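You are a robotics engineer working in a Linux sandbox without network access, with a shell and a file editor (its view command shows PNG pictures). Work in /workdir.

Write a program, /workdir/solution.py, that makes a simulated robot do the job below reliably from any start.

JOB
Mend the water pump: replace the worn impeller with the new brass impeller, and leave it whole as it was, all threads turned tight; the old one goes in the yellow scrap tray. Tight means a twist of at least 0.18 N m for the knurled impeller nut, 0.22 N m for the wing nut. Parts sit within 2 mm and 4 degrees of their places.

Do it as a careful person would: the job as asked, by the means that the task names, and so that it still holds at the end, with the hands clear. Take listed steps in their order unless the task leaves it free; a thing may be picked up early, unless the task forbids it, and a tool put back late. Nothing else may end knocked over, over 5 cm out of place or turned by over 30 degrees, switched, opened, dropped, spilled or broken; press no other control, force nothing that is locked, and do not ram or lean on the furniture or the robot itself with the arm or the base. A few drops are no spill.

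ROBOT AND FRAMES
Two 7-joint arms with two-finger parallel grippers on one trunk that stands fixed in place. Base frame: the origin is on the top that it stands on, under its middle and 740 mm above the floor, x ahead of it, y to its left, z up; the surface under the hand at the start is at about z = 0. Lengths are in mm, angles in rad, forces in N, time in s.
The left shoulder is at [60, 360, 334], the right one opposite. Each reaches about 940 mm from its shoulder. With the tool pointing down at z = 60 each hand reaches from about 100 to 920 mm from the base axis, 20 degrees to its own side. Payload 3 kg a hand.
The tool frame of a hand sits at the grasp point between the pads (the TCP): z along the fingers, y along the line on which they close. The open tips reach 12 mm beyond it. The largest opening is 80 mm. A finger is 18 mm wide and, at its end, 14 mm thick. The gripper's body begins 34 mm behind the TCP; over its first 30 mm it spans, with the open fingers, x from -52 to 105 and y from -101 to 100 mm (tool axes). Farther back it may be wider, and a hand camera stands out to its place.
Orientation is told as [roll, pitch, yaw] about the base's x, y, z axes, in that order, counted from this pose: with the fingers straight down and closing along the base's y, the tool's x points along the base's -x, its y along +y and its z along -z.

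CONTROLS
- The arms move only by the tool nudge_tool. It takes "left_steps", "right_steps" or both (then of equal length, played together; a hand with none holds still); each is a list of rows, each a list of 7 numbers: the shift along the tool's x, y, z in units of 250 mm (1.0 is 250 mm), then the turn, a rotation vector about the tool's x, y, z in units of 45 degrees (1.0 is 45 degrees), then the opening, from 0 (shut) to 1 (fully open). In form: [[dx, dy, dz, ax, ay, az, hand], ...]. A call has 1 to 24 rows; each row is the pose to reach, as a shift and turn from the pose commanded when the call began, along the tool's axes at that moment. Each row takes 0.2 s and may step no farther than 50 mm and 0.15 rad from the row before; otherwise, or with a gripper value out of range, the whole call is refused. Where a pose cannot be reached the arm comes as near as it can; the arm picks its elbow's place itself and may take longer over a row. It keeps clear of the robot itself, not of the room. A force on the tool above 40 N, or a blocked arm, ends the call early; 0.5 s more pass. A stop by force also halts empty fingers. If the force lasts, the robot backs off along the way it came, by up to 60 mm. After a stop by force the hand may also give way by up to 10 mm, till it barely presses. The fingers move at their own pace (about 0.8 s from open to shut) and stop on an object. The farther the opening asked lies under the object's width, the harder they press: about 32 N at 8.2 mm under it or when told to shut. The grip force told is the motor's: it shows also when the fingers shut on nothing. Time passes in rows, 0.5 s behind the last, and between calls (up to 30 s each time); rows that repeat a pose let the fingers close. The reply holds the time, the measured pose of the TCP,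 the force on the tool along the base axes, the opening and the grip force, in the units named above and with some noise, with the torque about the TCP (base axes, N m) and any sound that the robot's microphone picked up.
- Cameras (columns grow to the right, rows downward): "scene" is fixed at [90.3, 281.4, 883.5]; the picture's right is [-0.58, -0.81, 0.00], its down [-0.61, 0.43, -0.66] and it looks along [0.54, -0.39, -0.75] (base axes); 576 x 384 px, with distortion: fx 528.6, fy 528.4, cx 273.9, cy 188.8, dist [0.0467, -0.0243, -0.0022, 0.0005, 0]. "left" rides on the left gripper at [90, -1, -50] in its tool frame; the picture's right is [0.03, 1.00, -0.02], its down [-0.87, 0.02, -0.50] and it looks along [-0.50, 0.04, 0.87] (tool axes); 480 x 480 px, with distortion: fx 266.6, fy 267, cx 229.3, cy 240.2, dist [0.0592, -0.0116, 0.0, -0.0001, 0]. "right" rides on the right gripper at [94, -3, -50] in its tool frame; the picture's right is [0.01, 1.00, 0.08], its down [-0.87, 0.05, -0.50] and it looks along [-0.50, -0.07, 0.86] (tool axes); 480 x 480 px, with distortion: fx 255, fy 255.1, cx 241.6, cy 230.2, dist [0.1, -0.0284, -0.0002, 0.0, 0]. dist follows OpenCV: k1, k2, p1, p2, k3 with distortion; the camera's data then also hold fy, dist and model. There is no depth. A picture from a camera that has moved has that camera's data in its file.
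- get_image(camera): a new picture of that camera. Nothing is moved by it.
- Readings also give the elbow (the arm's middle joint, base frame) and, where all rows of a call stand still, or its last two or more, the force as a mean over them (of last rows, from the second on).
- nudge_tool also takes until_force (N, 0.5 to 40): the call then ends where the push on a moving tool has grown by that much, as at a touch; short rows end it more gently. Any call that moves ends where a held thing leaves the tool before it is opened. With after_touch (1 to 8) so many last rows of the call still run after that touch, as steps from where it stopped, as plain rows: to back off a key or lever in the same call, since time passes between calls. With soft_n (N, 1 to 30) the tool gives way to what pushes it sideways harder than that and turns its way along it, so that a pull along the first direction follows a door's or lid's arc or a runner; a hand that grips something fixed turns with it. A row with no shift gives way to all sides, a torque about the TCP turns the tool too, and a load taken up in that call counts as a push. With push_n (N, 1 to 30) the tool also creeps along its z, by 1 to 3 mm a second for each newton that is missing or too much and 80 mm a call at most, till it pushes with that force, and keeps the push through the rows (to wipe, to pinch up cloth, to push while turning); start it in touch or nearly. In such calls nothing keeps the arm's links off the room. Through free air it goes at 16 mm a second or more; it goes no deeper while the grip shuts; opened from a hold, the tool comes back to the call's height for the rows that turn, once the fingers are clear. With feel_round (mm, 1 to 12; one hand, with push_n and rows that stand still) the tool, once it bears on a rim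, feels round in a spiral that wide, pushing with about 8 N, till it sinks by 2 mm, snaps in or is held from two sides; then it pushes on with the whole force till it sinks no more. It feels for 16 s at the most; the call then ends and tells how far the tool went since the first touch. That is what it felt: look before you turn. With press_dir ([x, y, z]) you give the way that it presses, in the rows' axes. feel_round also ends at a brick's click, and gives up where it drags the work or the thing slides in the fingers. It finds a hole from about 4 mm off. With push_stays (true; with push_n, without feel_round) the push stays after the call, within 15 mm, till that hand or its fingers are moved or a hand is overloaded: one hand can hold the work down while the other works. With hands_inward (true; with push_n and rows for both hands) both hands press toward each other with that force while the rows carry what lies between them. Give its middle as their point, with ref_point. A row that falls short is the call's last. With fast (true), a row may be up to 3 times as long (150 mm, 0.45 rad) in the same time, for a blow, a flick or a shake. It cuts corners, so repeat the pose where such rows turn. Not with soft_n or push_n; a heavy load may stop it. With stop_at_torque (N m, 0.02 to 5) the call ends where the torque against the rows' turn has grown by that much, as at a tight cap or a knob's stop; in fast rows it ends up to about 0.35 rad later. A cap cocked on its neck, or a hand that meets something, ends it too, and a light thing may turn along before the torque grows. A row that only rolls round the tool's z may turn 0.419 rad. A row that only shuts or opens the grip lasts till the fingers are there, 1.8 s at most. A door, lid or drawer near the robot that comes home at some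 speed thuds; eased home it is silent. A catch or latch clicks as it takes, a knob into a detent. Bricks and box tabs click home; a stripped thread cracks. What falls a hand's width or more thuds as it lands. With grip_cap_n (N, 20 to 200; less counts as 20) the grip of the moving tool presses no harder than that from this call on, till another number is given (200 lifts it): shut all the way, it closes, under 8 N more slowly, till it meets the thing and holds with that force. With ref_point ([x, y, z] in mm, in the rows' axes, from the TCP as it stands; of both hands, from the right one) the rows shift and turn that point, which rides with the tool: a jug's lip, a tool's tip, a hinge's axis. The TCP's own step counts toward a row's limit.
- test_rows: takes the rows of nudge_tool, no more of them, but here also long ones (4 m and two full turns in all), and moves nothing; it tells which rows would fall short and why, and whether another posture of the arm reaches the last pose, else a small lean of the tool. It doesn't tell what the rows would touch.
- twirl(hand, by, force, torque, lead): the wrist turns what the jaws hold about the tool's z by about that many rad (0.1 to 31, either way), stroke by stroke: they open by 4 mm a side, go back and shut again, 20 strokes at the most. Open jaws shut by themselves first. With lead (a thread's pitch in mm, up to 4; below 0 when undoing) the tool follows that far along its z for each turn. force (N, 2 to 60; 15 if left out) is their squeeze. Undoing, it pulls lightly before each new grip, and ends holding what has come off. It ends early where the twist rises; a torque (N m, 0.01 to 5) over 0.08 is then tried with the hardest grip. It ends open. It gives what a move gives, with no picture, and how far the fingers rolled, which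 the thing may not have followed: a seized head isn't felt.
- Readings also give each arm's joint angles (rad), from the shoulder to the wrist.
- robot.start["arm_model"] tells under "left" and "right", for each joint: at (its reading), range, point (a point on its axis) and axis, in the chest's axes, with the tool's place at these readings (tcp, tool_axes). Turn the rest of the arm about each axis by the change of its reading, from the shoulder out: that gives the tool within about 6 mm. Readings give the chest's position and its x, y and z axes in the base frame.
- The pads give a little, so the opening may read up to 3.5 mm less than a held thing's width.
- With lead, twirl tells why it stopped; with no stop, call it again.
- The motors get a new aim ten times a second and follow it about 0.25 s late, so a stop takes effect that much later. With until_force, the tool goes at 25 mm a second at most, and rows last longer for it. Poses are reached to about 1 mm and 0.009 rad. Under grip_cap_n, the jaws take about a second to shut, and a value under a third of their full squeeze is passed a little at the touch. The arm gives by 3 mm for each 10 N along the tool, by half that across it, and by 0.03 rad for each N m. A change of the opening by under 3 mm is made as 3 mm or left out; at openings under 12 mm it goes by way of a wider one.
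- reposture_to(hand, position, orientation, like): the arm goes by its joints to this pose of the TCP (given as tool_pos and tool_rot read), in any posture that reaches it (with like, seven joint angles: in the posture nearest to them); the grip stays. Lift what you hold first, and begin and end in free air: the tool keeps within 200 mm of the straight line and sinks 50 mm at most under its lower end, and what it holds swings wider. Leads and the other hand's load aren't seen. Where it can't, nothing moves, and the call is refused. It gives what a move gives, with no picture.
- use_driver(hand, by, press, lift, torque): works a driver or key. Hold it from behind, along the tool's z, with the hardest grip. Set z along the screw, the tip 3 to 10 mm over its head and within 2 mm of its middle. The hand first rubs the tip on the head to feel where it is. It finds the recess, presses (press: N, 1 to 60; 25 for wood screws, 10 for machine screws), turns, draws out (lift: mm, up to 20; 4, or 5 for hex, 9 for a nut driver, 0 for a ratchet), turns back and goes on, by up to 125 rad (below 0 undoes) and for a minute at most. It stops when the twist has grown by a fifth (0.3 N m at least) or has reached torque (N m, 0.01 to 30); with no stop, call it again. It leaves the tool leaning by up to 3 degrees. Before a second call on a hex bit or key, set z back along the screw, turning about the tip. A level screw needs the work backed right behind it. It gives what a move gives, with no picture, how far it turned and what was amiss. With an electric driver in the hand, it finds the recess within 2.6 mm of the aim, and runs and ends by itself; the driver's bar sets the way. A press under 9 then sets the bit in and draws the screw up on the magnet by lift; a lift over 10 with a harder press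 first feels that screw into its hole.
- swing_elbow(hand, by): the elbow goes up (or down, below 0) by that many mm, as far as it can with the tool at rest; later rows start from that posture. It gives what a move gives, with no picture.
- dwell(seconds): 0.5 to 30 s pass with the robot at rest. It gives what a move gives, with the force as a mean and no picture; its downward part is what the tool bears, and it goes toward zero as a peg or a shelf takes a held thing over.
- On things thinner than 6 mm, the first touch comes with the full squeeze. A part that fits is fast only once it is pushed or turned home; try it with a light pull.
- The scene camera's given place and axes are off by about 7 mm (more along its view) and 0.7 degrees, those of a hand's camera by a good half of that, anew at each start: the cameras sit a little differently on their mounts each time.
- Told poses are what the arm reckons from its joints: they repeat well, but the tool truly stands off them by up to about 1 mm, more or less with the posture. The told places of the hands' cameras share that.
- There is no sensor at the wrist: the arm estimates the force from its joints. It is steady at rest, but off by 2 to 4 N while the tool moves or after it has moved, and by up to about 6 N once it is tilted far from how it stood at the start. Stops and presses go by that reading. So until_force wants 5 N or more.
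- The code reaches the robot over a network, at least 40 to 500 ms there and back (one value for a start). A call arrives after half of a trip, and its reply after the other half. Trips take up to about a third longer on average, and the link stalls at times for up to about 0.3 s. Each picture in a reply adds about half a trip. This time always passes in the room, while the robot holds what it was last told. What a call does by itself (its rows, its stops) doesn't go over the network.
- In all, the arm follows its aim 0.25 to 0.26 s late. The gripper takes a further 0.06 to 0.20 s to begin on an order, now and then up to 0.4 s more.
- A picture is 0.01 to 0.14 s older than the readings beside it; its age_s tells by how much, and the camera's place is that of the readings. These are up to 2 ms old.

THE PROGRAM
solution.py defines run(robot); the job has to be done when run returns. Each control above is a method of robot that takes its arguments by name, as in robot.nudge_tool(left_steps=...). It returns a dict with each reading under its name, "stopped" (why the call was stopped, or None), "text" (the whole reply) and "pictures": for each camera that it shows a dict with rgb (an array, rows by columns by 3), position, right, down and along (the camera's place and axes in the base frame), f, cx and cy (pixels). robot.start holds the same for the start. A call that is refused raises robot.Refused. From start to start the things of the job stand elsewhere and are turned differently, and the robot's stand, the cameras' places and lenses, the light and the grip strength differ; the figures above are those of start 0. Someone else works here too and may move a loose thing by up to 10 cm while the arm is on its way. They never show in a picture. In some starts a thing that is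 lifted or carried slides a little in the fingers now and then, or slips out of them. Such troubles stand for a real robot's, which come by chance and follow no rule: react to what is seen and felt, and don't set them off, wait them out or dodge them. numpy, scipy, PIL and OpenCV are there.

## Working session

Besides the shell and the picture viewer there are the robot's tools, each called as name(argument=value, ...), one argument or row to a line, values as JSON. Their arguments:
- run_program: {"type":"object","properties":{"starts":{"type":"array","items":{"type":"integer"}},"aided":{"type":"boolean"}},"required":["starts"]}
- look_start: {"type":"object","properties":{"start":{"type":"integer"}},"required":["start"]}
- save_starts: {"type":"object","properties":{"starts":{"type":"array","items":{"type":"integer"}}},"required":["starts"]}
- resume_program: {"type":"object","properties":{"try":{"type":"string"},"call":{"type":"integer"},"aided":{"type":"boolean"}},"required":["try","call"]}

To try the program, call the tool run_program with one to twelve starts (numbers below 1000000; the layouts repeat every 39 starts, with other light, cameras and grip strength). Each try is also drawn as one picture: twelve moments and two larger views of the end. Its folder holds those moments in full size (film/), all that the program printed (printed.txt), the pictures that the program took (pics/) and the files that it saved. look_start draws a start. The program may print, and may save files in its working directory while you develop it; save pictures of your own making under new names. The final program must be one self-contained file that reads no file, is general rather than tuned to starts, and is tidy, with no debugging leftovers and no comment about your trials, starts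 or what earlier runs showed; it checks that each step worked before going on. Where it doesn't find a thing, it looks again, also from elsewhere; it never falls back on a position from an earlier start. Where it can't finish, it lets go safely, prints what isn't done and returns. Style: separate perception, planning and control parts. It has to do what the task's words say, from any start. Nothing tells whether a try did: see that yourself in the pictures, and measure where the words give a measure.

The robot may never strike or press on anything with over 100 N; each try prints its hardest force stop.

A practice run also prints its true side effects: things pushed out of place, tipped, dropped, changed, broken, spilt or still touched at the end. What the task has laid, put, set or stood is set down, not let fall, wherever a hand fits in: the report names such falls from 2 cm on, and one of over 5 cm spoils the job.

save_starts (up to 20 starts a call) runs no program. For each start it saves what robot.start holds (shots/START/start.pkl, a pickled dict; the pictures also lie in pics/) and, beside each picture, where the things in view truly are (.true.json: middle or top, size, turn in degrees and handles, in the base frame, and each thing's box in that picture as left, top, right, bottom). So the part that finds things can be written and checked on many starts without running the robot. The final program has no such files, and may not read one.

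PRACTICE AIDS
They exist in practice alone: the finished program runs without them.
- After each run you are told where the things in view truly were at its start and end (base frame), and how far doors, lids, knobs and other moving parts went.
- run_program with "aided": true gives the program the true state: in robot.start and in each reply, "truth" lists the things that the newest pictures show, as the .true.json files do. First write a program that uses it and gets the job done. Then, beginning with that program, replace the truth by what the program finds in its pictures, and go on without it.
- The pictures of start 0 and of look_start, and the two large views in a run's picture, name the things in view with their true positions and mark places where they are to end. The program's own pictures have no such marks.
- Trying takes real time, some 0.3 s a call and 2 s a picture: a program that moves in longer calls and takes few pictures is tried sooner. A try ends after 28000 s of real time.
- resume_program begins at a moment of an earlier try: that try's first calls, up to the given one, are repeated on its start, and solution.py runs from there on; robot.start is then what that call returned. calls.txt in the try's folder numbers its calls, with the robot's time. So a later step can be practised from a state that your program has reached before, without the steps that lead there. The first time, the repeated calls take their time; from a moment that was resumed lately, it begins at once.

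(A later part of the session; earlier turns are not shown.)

View /workdir/dev/scenes0.png

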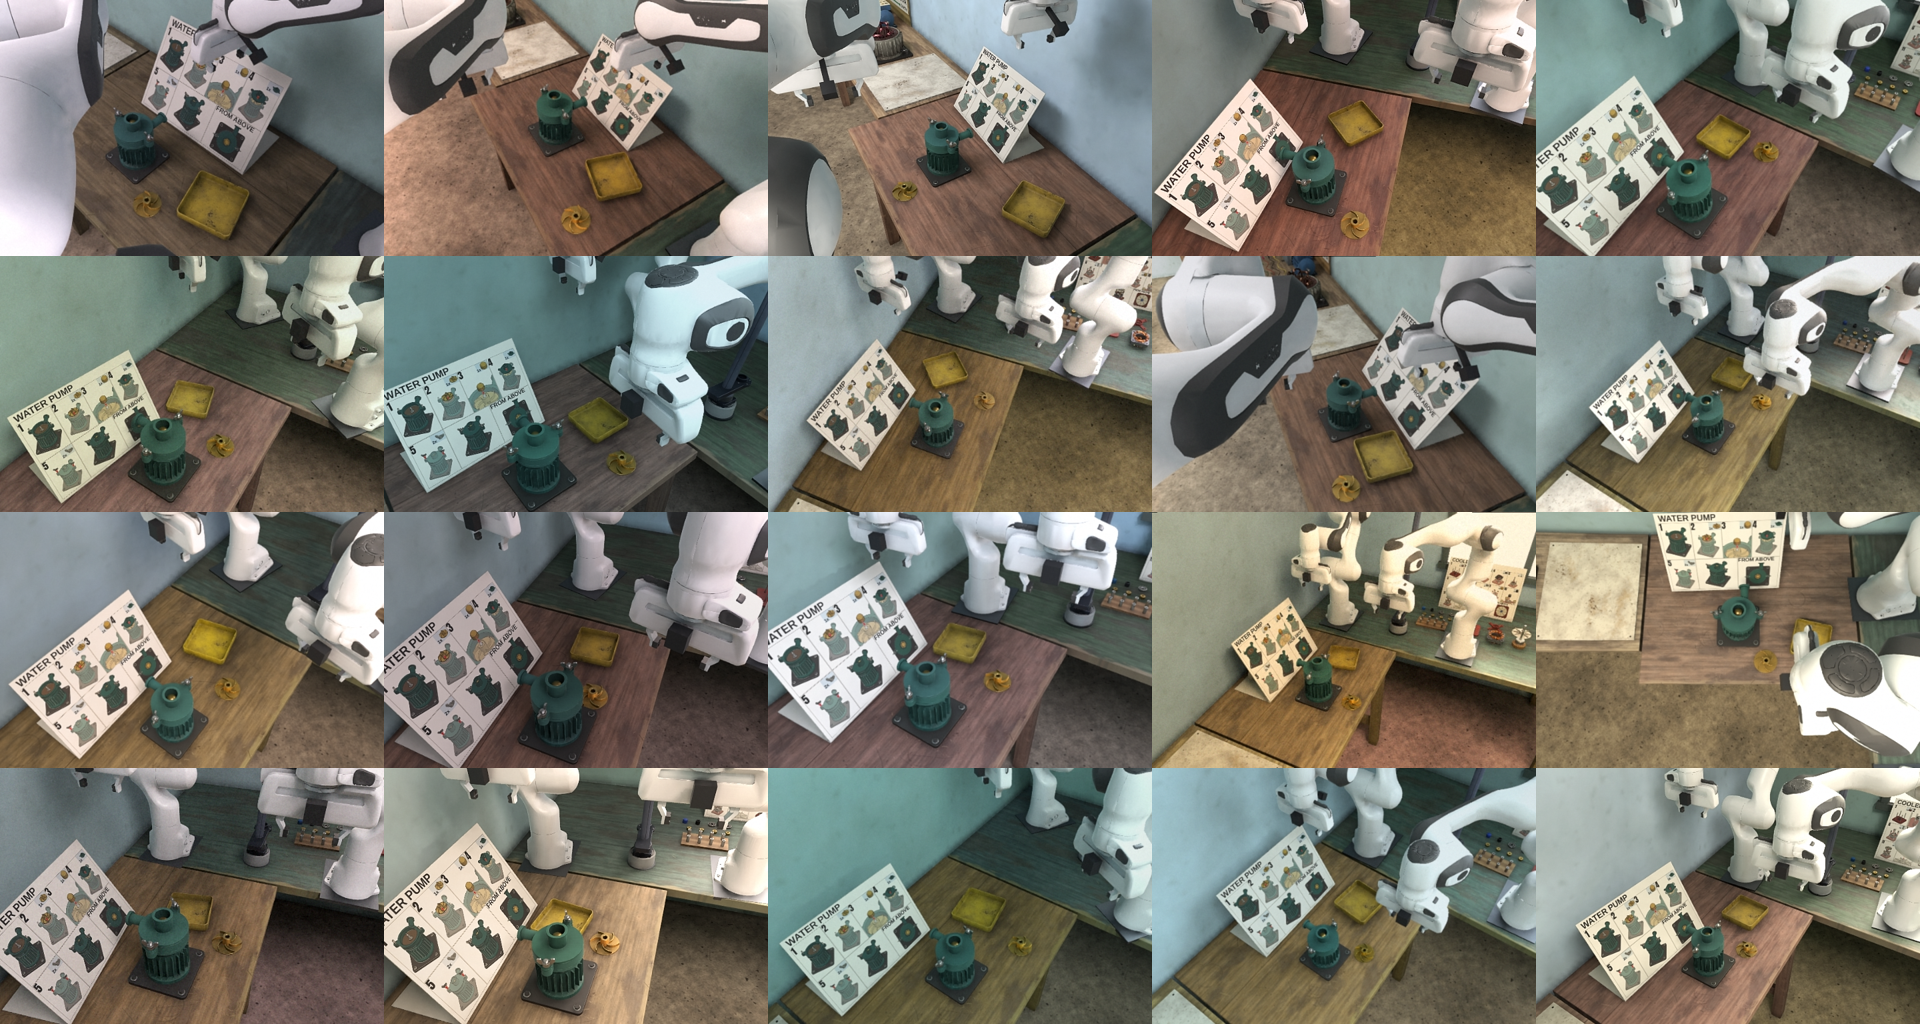

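View /workdir/dev/scenes1.png

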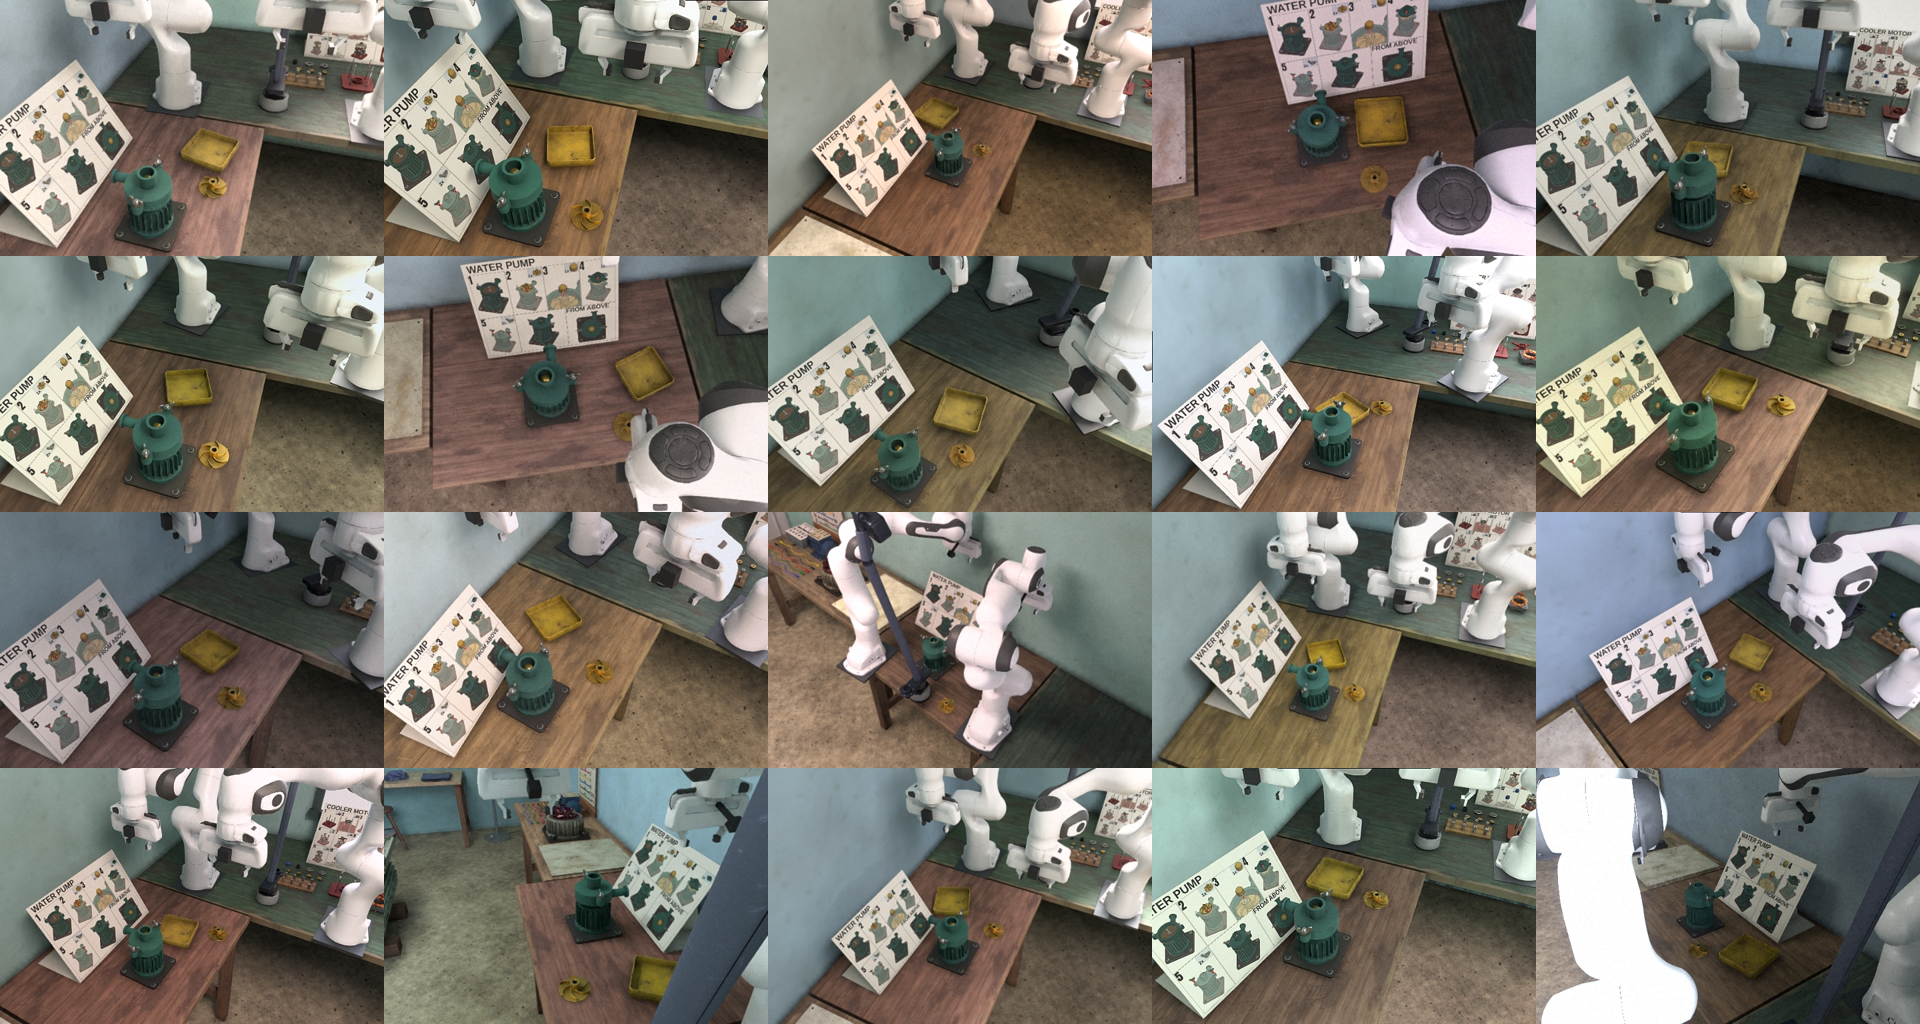

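```bash
cd /workdir; python3 - <<'E'
import pickle
from PIL import Image
s=pickle.load(open('shots/32/start.pkl','rb'))
print(s['text']); print(s['arm_model'])
W=Image.new('RGB',(576+960,480))
W.paste(Image.open('shots/32/pics/000_scene.png'),(0,0));W.paste(Image.open('shots/32/pics/000_left.png'),(576,0));W.paste(Image.open('shots/32/pics/000_right.png'),(576+480,0));W.save('dev/a.png')
for i in range(40):
    s=pickle.load(open(f'shots/{i}/start.pkl','rb'))
    print(i,s['arm_model']['left']['point'][0],s['chest position'],s['left_tool_pos'],s['right_tool_pos'],s['left_tool_rot'],[round(s['pictures'][c]['f']) for c in ('scene','left','right')])
E
```

```text
time_s: 0.0
left_tool_pos: [512.5, 104.6, 436.6]
left_tool_rot: [0.0, 0.0, 0.0]
left_force: [0.2, -0.2, 0.0]
left_moment: [0.02, 0.02, -0.01]
left_width: 80.0
left_finger_force: 0.0
left_joint angles: [0.424, -0.136, 0.086, 1.955, 0.012, 1.321, 0.504]
left_elbow: [92.1, 338.0, 657.9]
right_tool_pos: [375.3, -307.3, 409.2]
right_tool_rot: [-0.005, -0.002, 0.002]
right_force: [-0.1, -0.1, 0.0]
right_moment: [0.0, 0.0, 0.0]
right_width: 80.0
right_finger_force: 0.1
right_joint angles: [0.056, -0.775, 0.087, 2.559, 0.058, 1.356, 0.105]
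right_elbow: [-102.0, -362.1, 617.0]
chest position: [-0.1, 0.1, 333.9]
chest axes: [[1.0, 0.0, 0.0], [0.0, 1.0, 0.0], [0.0, 0.0, 1.0]]
{'left': {'at': [0.42342, -0.13579, 0.085, 1.95477, 0.01204, 1.32174, 0.50457], 'range': [[-2.86234, 2.86234], [-1.72788, 1.72788], [-2.86234, 2.86234], [0.10472, 3.03687], [-2.86234, 2.86234], [-0.57596, 3.12414], [-3.64774, 2.07694]], 'point': [[60.0, 360.0, 0.0], [60.0, 360.0, 0.0], [21.0, 377.6, 313.1], [92.4, 337.7, 324.3], [435.5, 147.1, 309.7], [435.5, 147.1, 309.7], [512.5, 104.5, 202.8]], 'axis': [[0.0, 0.0, -1.0], [0.4109, 0.9117, 0.0], [0.1235, -0.0556, -0.9908], [0.486, 0.8739, 0.0115], [-0.8484, 0.4686, 0.2461], [0.4835, 0.8754, -0.0001], [-0.0004, 0.0004, 1.0]], 'slides': [False, False, False, False, False, False, False], 'tcp': [512.6, 104.5, 102.8], 'tool_axes': [[-1.0, 0.0, -0.0004], [0.0, 1.0, -0.0004], [0.0004, -0.0004, -1.0]]}, 'right': {'at': [0.0562, -0.77475, 0.08709, 2.55795, 0.0569, 1.35647, 0.1042], 'range': [[-2.86234, 2.86234], [-1.72788, 1.72788], [-2.86234, 2.86234], [0.10472, 3.03687], [-2.86234, 2.86234], [-0.57596, 3.12414], [-3.64774, 2.07694]], 'point': [[60.0, -360.0, 0.0], [60.0, -360.0, 0.0], [-160.7, -372.4, 225.9], [-102.5, -362.0, 283.4], [287.6, -315.6, 282.3], [287.6, -315.6, 282.3], [375.2, -306.8, 175.3]], 'axis': [[0.0, 0.0, 1.0], [-0.0563, 0.9984, 0.0], [-0.6984, -0.0393, 0.7146], [-0.1181, 0.9911, -0.0608], [0.9718, 0.1028, -0.2123], [-0.1063, 0.9943, -0.0052], [0.0011, -0.0051, -1.0]], 'slides': [False, False, False, False, False, False, False], 'tcp': [375.3, -307.3, 75.4], 'tool_axes': [[-1.0, -0.0023, -0.001], [-0.0023, 1.0, -0.0051], [0.0011, -0.0051, -1.0]]}}
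0 [60.0, 360.0, 0.0] [0.0, -0.2, 334.1] [622.4, 201.0, 442.1] [574.3, -213.6, 369.2] [0.0, 0.0, 0.002] [529, 267, 255]
1 [60.0, 360.0, 0.0] [0.1, 0.1, 333.8] [533.1, 110.3, 475.0] [470.9, -323.1, 410.0] [0.0, 0.0, 0.0] [445, 301, 268]
2 [60.0, 360.0, 0.0] [-0.1, 0.1, 334.2] [566.0, 242.0, 449.1] [625.2, -285.6, 451.7] [0.0, 0.0, 0.0] [508, 289, 255]
3 [60.0, 360.0, 0.0] [-0.2, 0.2, 334.2] [588.0, 220.5, 459.6] [536.0, -277.9, 384.7] [0.0, 0.0, 0.0] [487, 277, 279]
4 [60.0, 360.0, 0.0] [0.0, -0.0, 333.9] [478.5, 80.6, 390.9] [544.8, -332.5, 466.8] [0.0, 0.0, 0.0] [494, 287, 239]
5 [60.0, 360.0, 0.0] [-0.0, -0.1, 334.0] [410.2, 417.5, 410.8] [554.1, 3.6, 425.1] [0.0, 0.0, 0.0] [506, 263, 259]
6 [60.0, 360.0, 0.0] [0.0, -0.1, 334.0] [599.6, 213.1, 408.4] [459.4, -290.5, 474.2] [0.0, 0.002, 0.0] [523, 281, 270]
7 [60.0, 360.0, 0.0] [0.0, -0.0, 334.1] [482.4, 236.6, 460.0] [603.9, -226.6, 436.4] [0.0, 0.0, 0.0] [529, 281, 298]
8 [60.0, 360.0, 0.0] [-0.0, -0.0, 333.9] [484.9, 214.5, 463.2] [496.3, -168.1, 430.2] [0.0, 0.002, 0.0] [437, 241, 304]
9 [60.0, 360.0, 0.0] [0.2, -0.0, 334.1] [684.5, 138.7, 378.0] [566.0, -296.8, 396.9] [0.0, 0.0, 0.0] [518, 270, 283]
10 [60.0, 360.0, 0.0] [0.2, -0.1, 334.1] [474.9, 253.4, 355.0] [537.5, -172.8, 442.6] [0.0, 0.002, 0.0] [513, 275, 264]
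11 [60.0, 360.0, 0.0] [-0.0, -0.2, 334.0] [651.8, 219.2, 390.3] [576.7, -333.4, 410.5] [0.0, 0.0, 0.0] [501, 280, 275]
12 [60.0, 360.0, 0.0] [0.2, 0.0, 334.0] [517.5, -43.7, 414.9] [454.1, -470.9, 362.5] [0.0, 0.0, 0.0] [523, 317, 290]
13 [60.0, 360.0, 0.0] [-0.1, 0.1, 334.0] [534.2, 98.3, 427.7] [403.2, -333.5, 389.5] [0.0, 0.0, 0.0] [534, 256, 246]
14 [60.0, 360.0, 0.0] [-0.2, -0.1, 334.1] [485.0, 4.8, 463.4] [461.6, -427.5, 407.8] [0.0, 0.0, 0.0] [421, 242, 301]
15 [60.0, 360.0, 0.0] [-0.0, 0.1, 333.7] [570.4, 192.3, 457.4] [506.1, -302.4, 464.3] [0.0, 0.0, 0.0] [522, 292, 254]
16 [60.0, 360.0, 0.0] [-0.0, -0.1, 334.0] [556.8, 94.3, 481.8] [460.8, -332.8, 444.1] [0.0, 0.0, 0.0] [518, 250, 297]
17 [60.0, 360.0, 0.0] [-0.0, -0.0, 333.9] [443.0, 489.3, 425.6] [520.1, 34.5, 459.9] [0.0, 0.0, 0.0] [489, 289, 237]
18 [60.0, 360.0, 0.0] [0.1, 0.0, 333.9] [567.0, 62.3, 368.3] [443.9, -387.4, 405.8] [0.0, 0.0, 0.0] [523, 285, 299]
19 [60.0, 360.0, 0.0] [0.1, -0.0, 334.0] [577.2, -11.9, 422.8] [381.8, -436.0, 461.5] [0.0, 0.0, 0.0] [529, 285, 268]
20 [60.0, 360.0, 0.0] [-0.1, 0.1, 334.1] [484.0, 36.8, 459.2] [401.4, -407.6, 406.7] [-0.002, 0.0, 0.004] [534, 279, 276]
21 [60.0, 360.0, 0.0] [-0.0, 0.0, 333.9] [577.4, 17.4, 414.9] [501.1, -420.7, 380.4] [0.0, 0.0, 0.0] [523, 293, 301]
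22 [60.0, 360.0, 0.0] [0.1, -0.1, 334.0] [625.9, 158.7, 433.5] [522.8, -355.3, 408.1] [0.0, 0.0, 0.0] [529, 290, 284]
23 [60.0, 360.0, 0.0] [0.0, 0.2, 334.1] [494.4, 417.9, 387.3] [407.5, -51.2, 458.0] [0.0, 0.0, -0.002] [523, 250, 264]
24 [60.0, 360.0, 0.0] [-0.2, 0.0, 334.1] [484.8, -18.0, 447.1] [454.6, -375.3, 469.3] [0.002, 0.0, 0.0] [513, 300, 297]
25 [60.0, 360.0, 0.0] [0.1, 0.0, 334.1] [581.5, 218.5, 419.7] [551.1, -302.6, 411.3] [0.0, 0.0, 0.0] [513, 293, 259]
26 [60.0, 360.0, 0.0] [0.1, -0.0, 334.0] [529.8, 238.1, 380.2] [573.6, -273.3, 440.0] [0.0, 0.002, 0.0] [518, 257, 279]
27 [60.0, 360.0, 0.0] [-0.1, 0.1, 334.0] [404.1, 571.0, 458.4] [483.3, 41.2, 413.7] [0.0, 0.0, -0.002] [482, 264, 249]
28 [60.0, 360.0, 0.0] [-0.1, -0.1, 333.8] [422.6, 400.6, 389.4] [485.2, -13.3, 435.4] [-0.002, 0.0, 0.002] [438, 242, 302]
29 [60.0, 360.0, 0.0] [-0.1, 0.0, 334.0] [484.6, 29.2, 409.4] [483.8, -436.3, 395.9] [0.0, 0.0, 0.0] [529, 244, 258]
30 [60.0, 360.0, 0.0] [-0.1, 0.0, 334.0] [384.1, 431.7, 406.2] [579.2, 12.1, 377.5] [0.0, 0.001, 0.0] [523, 270, 278]
31 [60.0, 360.0, 0.0] [-0.0, 0.0, 334.2] [476.6, 219.6, 447.7] [553.2, -284.3, 389.2] [-0.005, -0.002, 0.002] [534, 273, 291]
32 [60.0, 360.0, 0.0] [-0.1, 0.1, 333.9] [512.5, 104.6, 436.6] [375.3, -307.3, 409.2] [0.0, 0.0, 0.0] [539, 295, 254]
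33 [60.0, 360.0, 0.0] [0.1, 0.2, 333.8] [484.9, 5.7, 408.9] [406.2, -355.5, 383.3] [0.0, 0.0, -0.002] [518, 295, 280]
34 [60.0, 360.0, 0.0] [0.1, 0.1, 333.9] [504.0, 181.1, 482.2] [611.7, -270.0, 437.5] [0.0, 0.0, 0.0] [518, 305, 287]
35 [60.0, 360.0, 0.0] [-0.1, -0.1, 334.1] [528.4, 24.3, 467.0] [449.3, -383.7, 396.3] [0.0, 0.0, 0.0] [518, 260, 242]
36 [60.0, 360.0, 0.0] [-0.1, -0.1, 334.0] [522.6, -4.5, 458.1] [414.8, -404.5, 380.6] [0.0, 0.0, 0.002] [488, 233, 293]
37 [60.0, 360.0, 0.0] [0.0, -0.0, 334.0] [482.2, 51.6, 387.0] [431.8, -358.6, 447.6] [0.0, 0.0, 0.0] [529, 281, 265]
38 [60.0, 360.0, 0.0] [0.2, 0.1, 333.9] [485.2, 3.7, 452.0] [472.7, -445.5, 382.1] [0.0, 0.0, 0.0] [519, 272, 275]
39 [60.0, 360.0, 0.0] [-0.0, -0.1, 334.1] [619.0, 261.4, 358.8] [495.5, -254.6, 431.3] [0.0, 0.0, 0.0] [513, 307, 234]
```

View /workdir/dev/a.png

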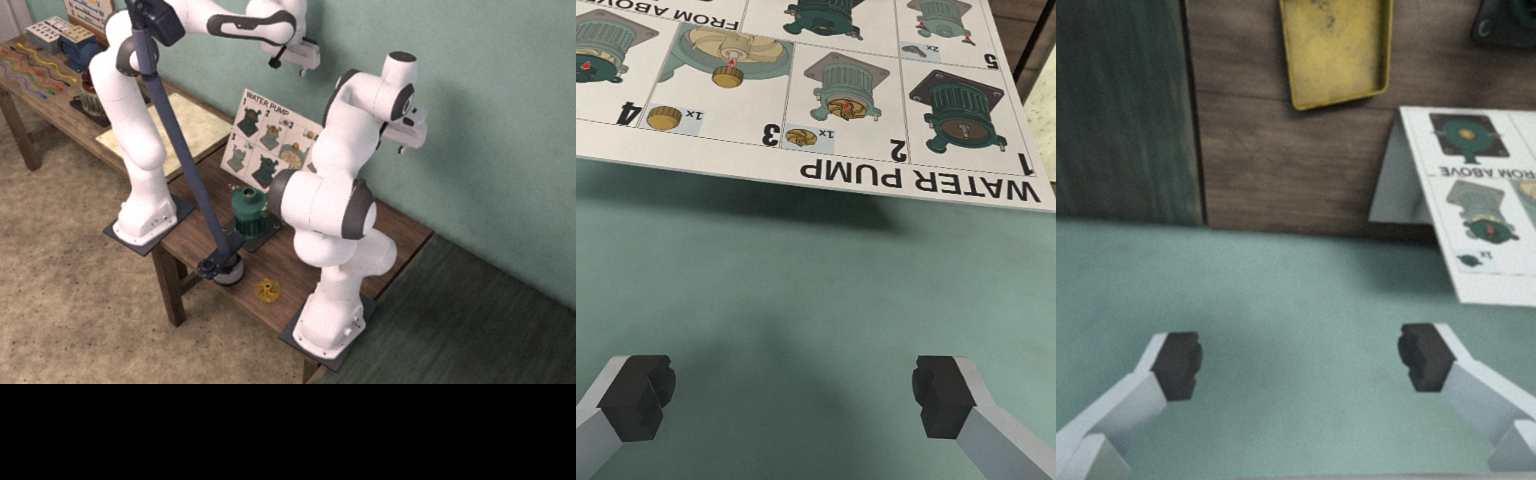

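```bash
cd /workdir; cat > dev/lib0.py <<'E'
import numpy as np, cv2, pickle
from scipy.spatial.transform import Rotation as Rot
R0=np.diag([-1.,1.,-1.])
def rz(a): return Rot.from_rotvec([0,0,a]).as_matrix()
def down(yaw): return rz(yaw)@R0
def wrap(a,p=2*np.pi): return (a+p/2)%p-p/2
class Arm:
    def __init__(s,robot,side):
        s.r=robot; s.side=side; s.last=robot.start; s.sync(); s.open=s.width/80
    def sync(s): s.p=s.pos.copy(); s.R=s.rot.copy()
    def g(s,k): return s.last[s.side+'_'+k]
    @property
    def pos(s): return np.array(s.g('tool_pos'),float)
    @property
    def rot(s): return Rot.from_euler('xyz',s.g('tool_rot')).as_matrix()@R0
    @property
    def width(s): return s.g('width')
    def show(s,tag=''):
        l=s.last
        extra=[x for x in l['text'].split('\n') if not x.startswith(('left_','right_','chest','time_s'))]
        print(tag,'t',l['time_s'],s.g('tool_pos'),s.g('tool_rot'),'F',s.g('force'),'M',s.g('moment'),'w',s.width,s.g('finger_force'),'stop',l['stopped'],extra)
    def rows(s,poses,**kw):
        st=[list(s.R.T@(p-s.p)/250)+list(Rot.from_matrix(s.R.T@R).as_rotvec()/(np.pi/4))+[float(o)] for p,R,o in poses]
        st=[[float(v) for v in r] for r in st]
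        s.last=s.r.nudge_tool(**{s.side+'_steps':st},**kw)
        s.p,s.R,s.open=poses[-1]; s.p=np.array(s.p,float)
        if s.last['stopped'] or 'push_n' in kw or 'soft_n' in kw: s.sync()
        return s.last
    def go(s,p=None,R=None,o=None,step=45,astep=.14,**kw):
        p=s.p if p is None else np.array(p,float); R=s.R if R is None else R; o=s.open if o is None else o/80
        rv=Rot.from_matrix(s.R.T@R).as_rotvec()
        n=max(1,int(np.ceil(max(np.linalg.norm(p-s.p)/step,np.linalg.norm(rv)/astep))))
        P=[(s.p+(p-s.p)*k/n,s.R@Rot.from_rotvec(rv*k/n).as_matrix(),o) for k in range(1,n+1)]
        for i in range(0,n,20):
            s.rows(P[i:i+20],**kw)
            if s.last['stopped']: break
        return s.last
    def grip(s,o,**kw): return s.rows([(s.p,s.R,o/80)]*2,**kw)
    def pic(s,name=None,cam=None):
        cam=cam or s.side
        r=s.r.get_image(camera=cam); s.last=r
        if name: pickle.dump(r,open(name+'.pkl','wb'))
        return r
def truth(r,name): 
    return [t for t in r['truth'] if t['name']==name]
E
cat dev/lib0.py - > solution.py <<'E'
def run(robot):
    print(robot.start['truth'])
    A=Arm(robot,'left')
    c=truth(robot.start,'pump inlet cover')[0]; P=np.array(c['centre']); 
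    I=np.array(truth(robot.start,'new brass impeller')[0]['centre'])
    B=Arm(robot,'right'); B.go([350,-330,480]); B.show('park')
    A.go(P+[0,0,120],down(0)); A.show(); print(A.last['pictures'].keys()); A.pic('a0')
    A.go(P+[0,0,50],down(0)); A.pic('a1')
    A.go(P+[0,0,50],down(-1.4)); A.show(); A.pic('a2')
    A.go(P+[60,-120,140],down(-1.4)@Rot.from_rotvec([0,-0.3,0]).as_matrix()); A.show(); A.pic('a3')
    A.go(P+[-60,-120,140]); A.show(); A.pic('a4')
    A.go(P+[-60,0,140],down(0))
    A.go(I+[0,0,290],down(0)); A.go(I+[0,0,50]); A.show(); A.pic('a5')
    A.grip(0); A.show(); A.pic('a6'); A.grip(30); A.pic('a7'); A.pic('a8','scene')
E
```

```text
(no output)
```

run_program(
  starts=[0],
  aided=true,
)

```text
start 0: the program ran to its end; ended at 26 s after 20 calls; force stops 0; side effects: none; picture: runs/003_start0/film.png
truly, at the start (base frame, mm): new brass impeller middle [545.0, 60.0, 13.0], turned 98.0 degrees; pump inlet cover middle [705.0, -5.0, 158.0], turned -170.0 degrees; knurled impeller nut middle [705.0, -5.0, 158.0], turned -170.0 degrees; wing nut middle [770.0, 6.0, 154.0], turned -170.0 degrees; wing nut middle [639.0, -17.0, 154.0], turned -170.0 degrees; pan top [431.0, -86.0, 4.0], turned -154.0 degrees; leaflet middle [700.0, -284.0, 142.0], turned -169.0 degrees; yellow scrap tray middle [431.0, -86.0, 15.0], turned -154.0 degrees
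truly, at the end (base frame, mm): new brass impeller middle [545.0, 60.0, 13.0], turned 98.0 degrees; pump inlet cover middle [705.0, -5.0, 158.0], turned -170.0 degrees; knurled impeller nut middle [705.0, -5.0, 158.0], turned -170.0 degrees; wing nut middle [770.0, 6.0, 154.0], turned -170.0 degrees; wing nut middle [639.0, -17.0, 154.0], turned -170.0 degrees; pan top [431.0, -86.0, 4.0], turned -154.0 degrees; yellow scrap tray middle [431.0, -86.0, 15.0], turned -154.0 degrees; leaflet middle [700.0, -284.0, 142.0], turned -169.0 degrees
me': 'new brass impeller', 'centre': [545.0, 60.0, 13.0], 'size': [81.0, 81.0, 26.0], 'yaw': 98.0, 'tilt': 0, 'foot_top_z': [0.0, 26.0]}, {'name': 'pump inlet cover', 'centre': [705.0, -5.0, 158.0], 'size': [156.0, 113.0, 46.0], 'yaw': -170.0, 'tilt': 0, 'foot_top_z': [135.0, 181.0]}, {'name': 'knurled impeller nut', 'centre': [705.0, -5.0, 158.0], 'size': [24.0, 24.0, 19.0], 'yaw': -170.0, 'tilt': 0, 'foot_top_z': [148.0, 167.0]}, {'name': 'wing nut', 'centre': [770.0, 6.0, 154.0], 'size': [37.0, 16.0, 19.0], 'yaw': -170.0, 'tilt': 0, 'foot_top_z': [144.0, 164.0]}, {'name': 'wing nut', 'centre': [639.0, -17.0, 154.0], 'size': [37.0, 16.0, 19.0], 'yaw': -170.0, 'tilt': 0, 'foot_top_z': [144.0, 164.0]}, {'name': 'pan', 'top': [431.0, -86.0, 4.0], 'size': [151.0, 151.0], 'yaw': -154.0}, {'name': 'leaflet', 'centre': [700.0, -284.0, 142.0], 'size': [450.0, 206.0, 284.0], 'yaw': -169.0, 'tilt': 0, 'foot_top_z': [0.0, 284.0]}, {'name': 'yellow scrap tray', 'centre': [431.0, -86.0, 15.0], 'size': [157.0, 157.0, 31.0], 'yaw': -154.0, 'tilt': 0, 'foot_top_z': [0.0, 30.0]}]
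park t 2.1 [350.0, -330.3, 480.1] [0.003, -0.004, 0.002] F [-0.2, 1.7, -1.1] M [-0.12, 0.08, 0.2] w 80.0 0.0 stop None ["right joints allow a turn about the tool's z of: [3.316, -5.061]"]
 t 4.2 [705.6, -4.9, 278.8] [0.002, 0.0, 0.002] F [1.0, -0.8, -0.2] M [0.07, 0.09, -0.07] w 80.0 0.1 stop None ["left joints allow a turn about the tool's z of: [4.538, -1.571]"]
dict_keys([])
 t 9.0 [705.1, -4.4, 207.6] [0.004, 0.002, -1.4] F [1.9, 1.9, -0.1] M [-0.21, 0.12, -0.02] w 80.0 0.2 stop None ["left joints allow a turn about the tool's z of: [3.142, -3.142]"]
 t 11.3 [748.7, -94.8, 275.3] [0.0, -0.225, -1.402] F [1.7, -0.6, -1.1] M [0.05, 0.16, -0.15] w 80.0 0.1 stop None ['left hand out of reach, approached as far as the arm can: row 4 (row 4: the arm is stretched; short by 41.0 mm and 0.07 rad)', "left joints allow a turn about the tool's z of: [2.793, -2.967]"]
 t 13.6 [629.0, -94.6, 276.5] [0.003, -0.223, -1.399] F [1.0, -1.1, -2.0] M [0.33, 0.0, 0.03] w 80.0 0.1 stop None ["left joints allow a turn about the tool's z of: [3.316, -2.967]"]
 t 20.5 [526.7, 107.3, 57.9] [0.077, 0.008, 0.0] F [-0.4, 0.5, 1.1] M [-0.02, -0.08, 0.0] w 80.0 0.0 stop None ["left joints allow a turn about the tool's z of: [4.887, -2.269]"]
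 t 22.9 [526.1, 106.9, 57.6] [0.071, 0.014, -0.002] F [-1.2, 1.9, -0.2] M [-0.12, -0.1, -0.04] w 0.0 25.2 stop None ["left joints allow a turn about the tool's z of: [4.887, -2.269]"]
```

```bash
cd /workdir; ls runs/003_start0 runs/003_start0/pics; cat runs/003_start0/calls.txt | head; cat > dev/mont.py <<'E'
import sys,pickle,numpy as np,cv2
from PIL import Image
def load(f):
    if f.endswith('.pkl'):
        r=pickle.load(open(f,'rb')); return list(r['pictures'].values())[0]['rgb']
    return np.array(Image.open(f).convert('RGB'))
def mont(ims,cols,size,out='/workdir/dev/a.png'):
    rows=(len(ims)+cols-1)//cols
    W=np.zeros((rows*size,cols*size,3),np.uint8)
    for i,im in enumerate(ims):
        k=size/max(im.shape[:2]); im=cv2.resize(im,None,fx=k,fy=k,interpolation=cv2.INTER_CUBIC if k>1 else cv2.INTER_AREA)[:size,:size]
        W[i//cols*size:i//cols*size+im.shape[0],i%cols*size:i%cols*size+im.shape[1]]=im
    Image.fromarray(W).save(out)
if __name__=='__main__':
    mont([load(f) for f in sys.argv[3:]],int(sys.argv[1]),int(sys.argv[2]))
E
cd runs/003_start0; python3 ../../dev/mont.py 2 800 a0.pkl a1.pkl a2.pkl a4.pkl
```

```text
runs/003_start0:
a0.pkl
a1.pkl
a2.pkl
a3.pkl
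a4.pkl
a5.pkl
a6.pkl
a7.pkl
a8.pkl
calls.txt
film
film.png
pics
printed.txt
solution.py

runs/003_start0/pics:
000_left.json
000_left.png
000_right.json
000_right.png
000_scene.json
000_scene.png
003_left.json
003_left.png
006_left.json
006_left.png
008_left.json
008_left.png
011_left.json
011_left.png
013_left.json
013_left.png
018_left.json
018_left.png
021_left.json
021_left.png
023_left.json
023_left.png
024_scene.json
024_scene.png
1 2.1 s nudge_tool
2 4.2 s nudge_tool
3 4.5 s get_image
4 5.8 s nudge_tool
5 6.1 s get_image
6 9.0 s nudge_tool
7 9.3 s get_image
8 11.3 s nudge_tool
9 11.6 s get_image
10 13.6 s nudge_tool
```

View /workdir/dev/a.png

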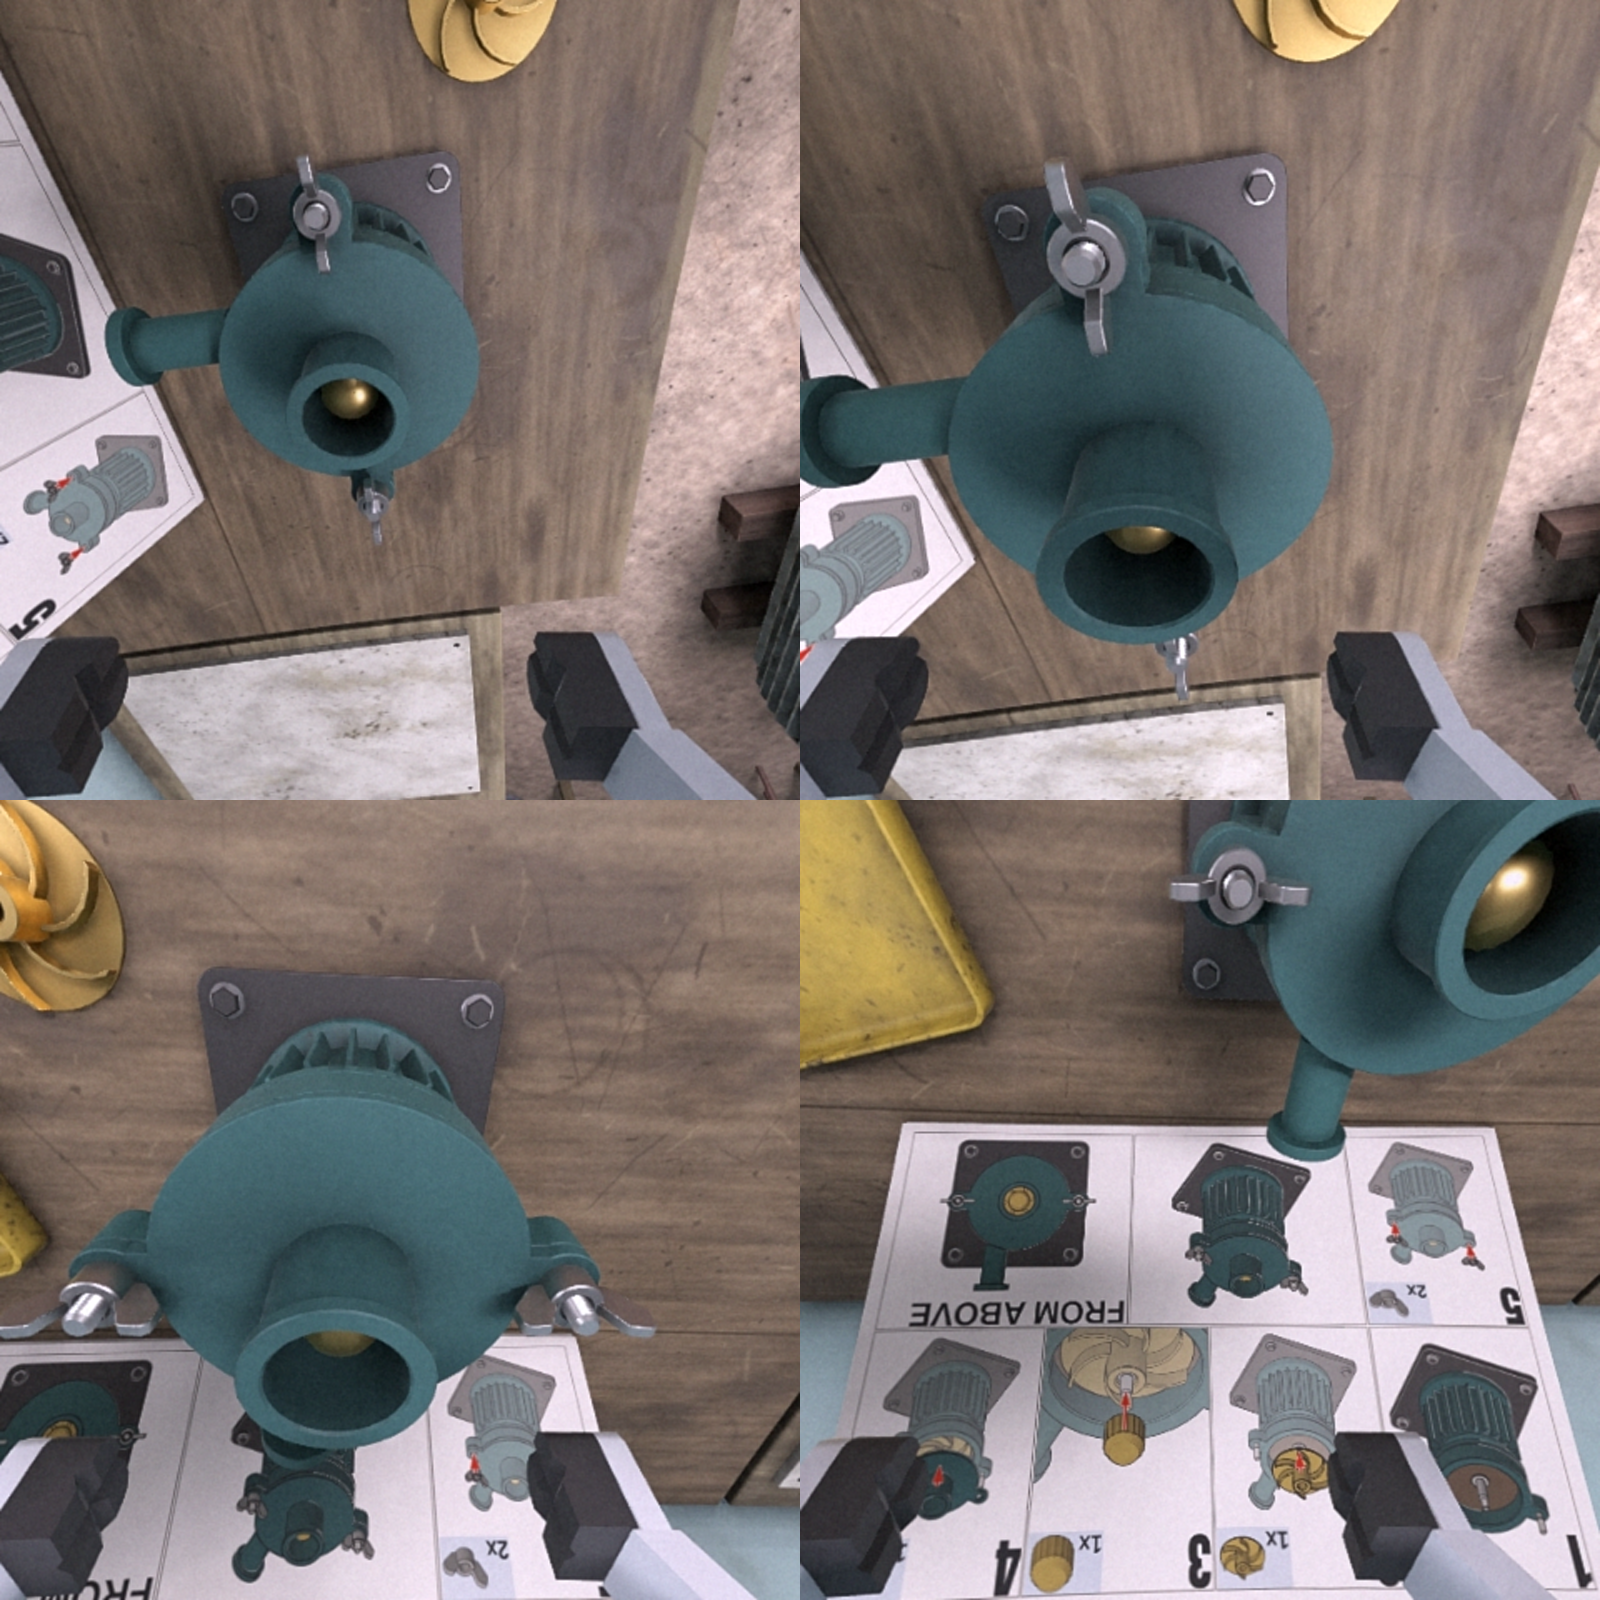

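```bash
cd /workdir/runs/003_start0; python3 ../../dev/mont.py 2 800 a6.pkl a7.pkl; python3 -c "
import pickle
r=pickle.load(open('a6.pkl','rb')); print({k:v for k,v in r.items() if k not in ('pictures','text')})"
```

```text
{'stopped': None, 'taken': '', 'truth': [{'name': 'new brass impeller', 'centre': [545.0, 60.0, 13.0], 'size': [81.0, 81.0, 26.0], 'yaw': 98.0, 'tilt': 0, 'foot_top_z': [0.0, 26.0]}, {'name': 'pump inlet cover', 'centre': [705.0, -5.0, 158.0], 'size': [156.0, 113.0, 46.0], 'yaw': -170.0, 'tilt': 0, 'foot_top_z': [135.0, 181.0]}, {'name': 'knurled impeller nut', 'centre': [705.0, -5.0, 158.0], 'size': [24.0, 24.0, 19.0], 'yaw': -170.0, 'tilt': 0, 'foot_top_z': [148.0, 167.0]}, {'name': 'wing nut', 'centre': [770.0, 6.0, 154.0], 'size': [37.0, 16.0, 19.0], 'yaw': -170.0, 'tilt': 0, 'foot_top_z': [144.0, 164.0]}, {'name': 'wing nut', 'centre': [639.0, -17.0, 154.0], 'size': [37.0, 16.0, 19.0], 'yaw': -170.0, 'tilt': 0, 'foot_top_z': [144.0, 164.0]}, {'name': 'pan', 'top': [431.0, -86.0, 4.0], 'size': [151.0, 151.0], 'yaw': -154.0}, {'name': 'yellow scrap tray', 'centre': [431.0, -86.0, 15.0], 'size': [157.0, 157.0, 31.0], 'yaw': -154.0, 'tilt': 0, 'foot_top_z': [0.0, 30.0]}, {'name': 'leaflet', 'centre': [700.0, -284.0, 142.0], 'size': [450.0, 206.0, 284.0], 'yaw': -169.0, 'tilt': 0, 'foot_top_z': [0.0, 284.0]}]}
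```

View /workdir/dev/a.png

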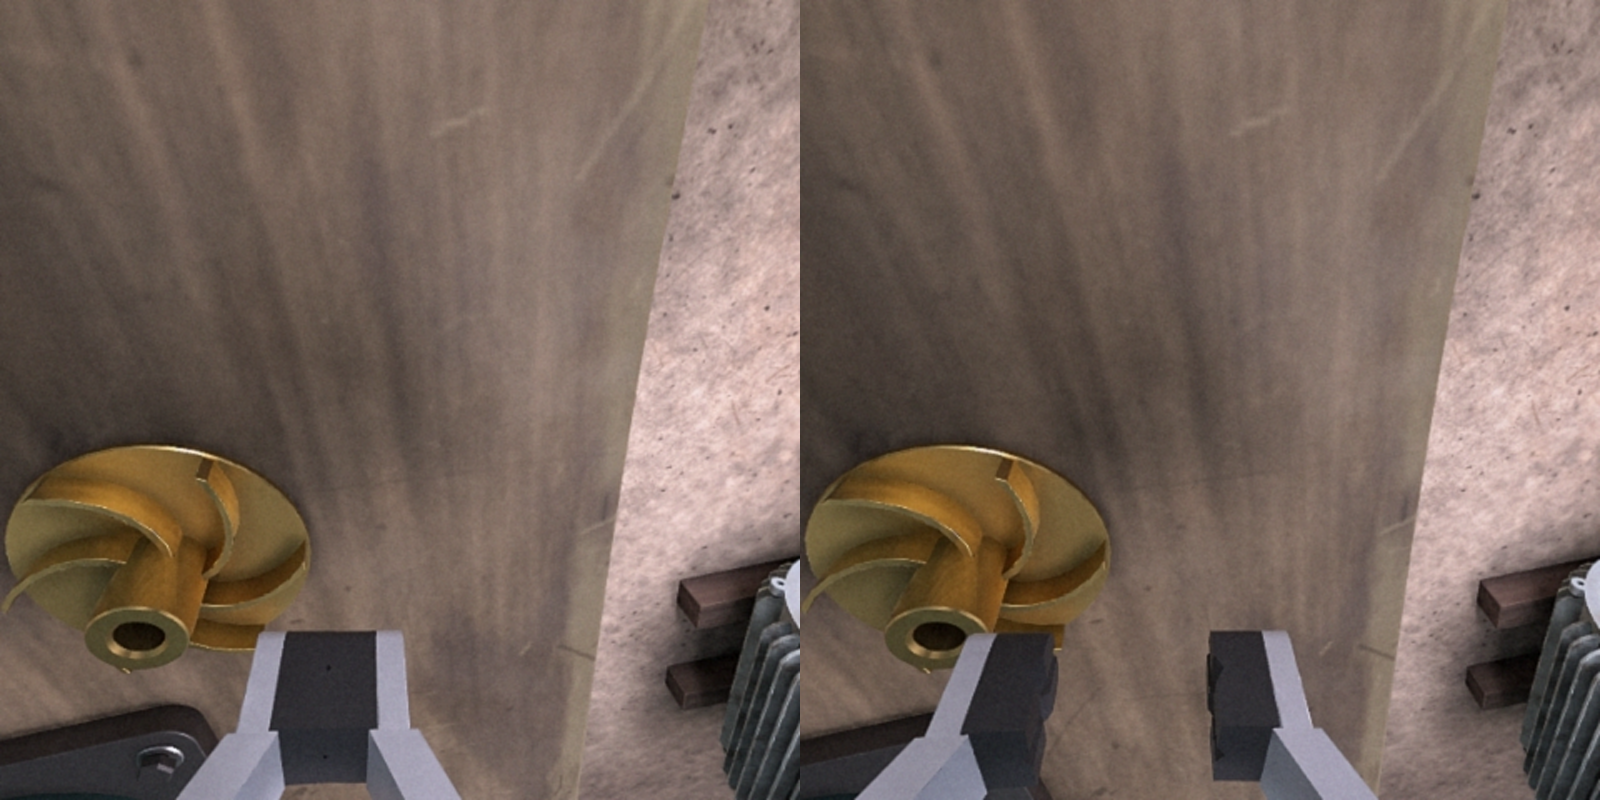

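```bash
cd /workdir; python3 - <<'E'
s=open('dev/lib0.py').read()
s=s.replace("r=s.r.get_image(camera=cam); s.last=r\n","r=s.r.get_image(camera=cam); r['tool']=(s.pos,s.rot,s.width); s.seen=r\n")
s=s.replace("if s.last['stopped'] or","if s.last['stopped'] or 'out of reach' in s.last['text'] or")
s=s.replace("    def grip(","""    def exact(s,p,R,n=3,verbose=False):
        s.go(p,R)
        for i in range(n):
            e=np.array(p)-s.pos; er=Rot.from_matrix(R@s.rot.T).as_rotvec()
            if verbose: print('   err',e.round(2),er.round(4))
            if np.abs(e).max()<.25 and np.abs(er).max()<.003: break
            s.go(s.p+e,Rot.from_rotvec(er).as_matrix()@s.R)
    def tr(s,name,pic=None):
        r=s.pic(pic)
        for t in r['truth']:
            if name in t['name']: print('    T',t['name'],t.get('centre'),t['size'],t['yaw'],t.get('tilt'),t.get('foot_top_z'))
        return [t for t in r['truth'] if name in t['name']]
    def grip(""")
s=s.replace("if not x.startswith(('left_','right_','chest','time_s'))","if not x.startswith(('left_','right_','chest','time_s')) and 'joints allow' not in x")
open('dev/lib0.py','w').write(s)
E
cat dev/lib0.py - > solution.py <<'E'
def run(robot):
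    A=Arm(robot,'left')
    W=sorted(truth(robot.start,'wing nut'),key=lambda t:t['centre'][0])[0]
    p=np.array(W['centre']); yaw=wrap(np.radians(W['yaw']+90)+1.2,np.pi)-1.2
    B=Arm(robot,'right'); B.go([350,-330,480])
    A.go(p+[0,0,80],down(yaw),o=50); 
    print(A.last.keys(), A.last.get('truth'))
    A.exact(p+[0,0,40],down(yaw),6,True); A.pic('b0')
    for d in [.2,.2,.2,.2,-.2,-.2,-.2,-.2,-.2,-.2]:
        A.go(A.p+[d,0,0]); A.show()
    A.exact(p+[0,0,8],down(yaw),6,True); A.pic('b1')
    A.grip(0,grip_cap_n=30); A.show('grip'); A.pic('b2')
    for k in range(6):
        A.go(R=rz(.25)@A.R); A.show('turn')
    A.tr('wing','b3')
    A.last=robot.twirl(hand='left',by=-6.28,force=20,lead=-1.25); A.show('twirl'); A.sync()
    A.tr('wing','b4')
    A.last=robot.twirl(hand='left',by=-31,force=20,lead=-1.25); A.show('twirl'); A.sync()
    A.tr('wing','b5')
E
```

```text
(no output)
```

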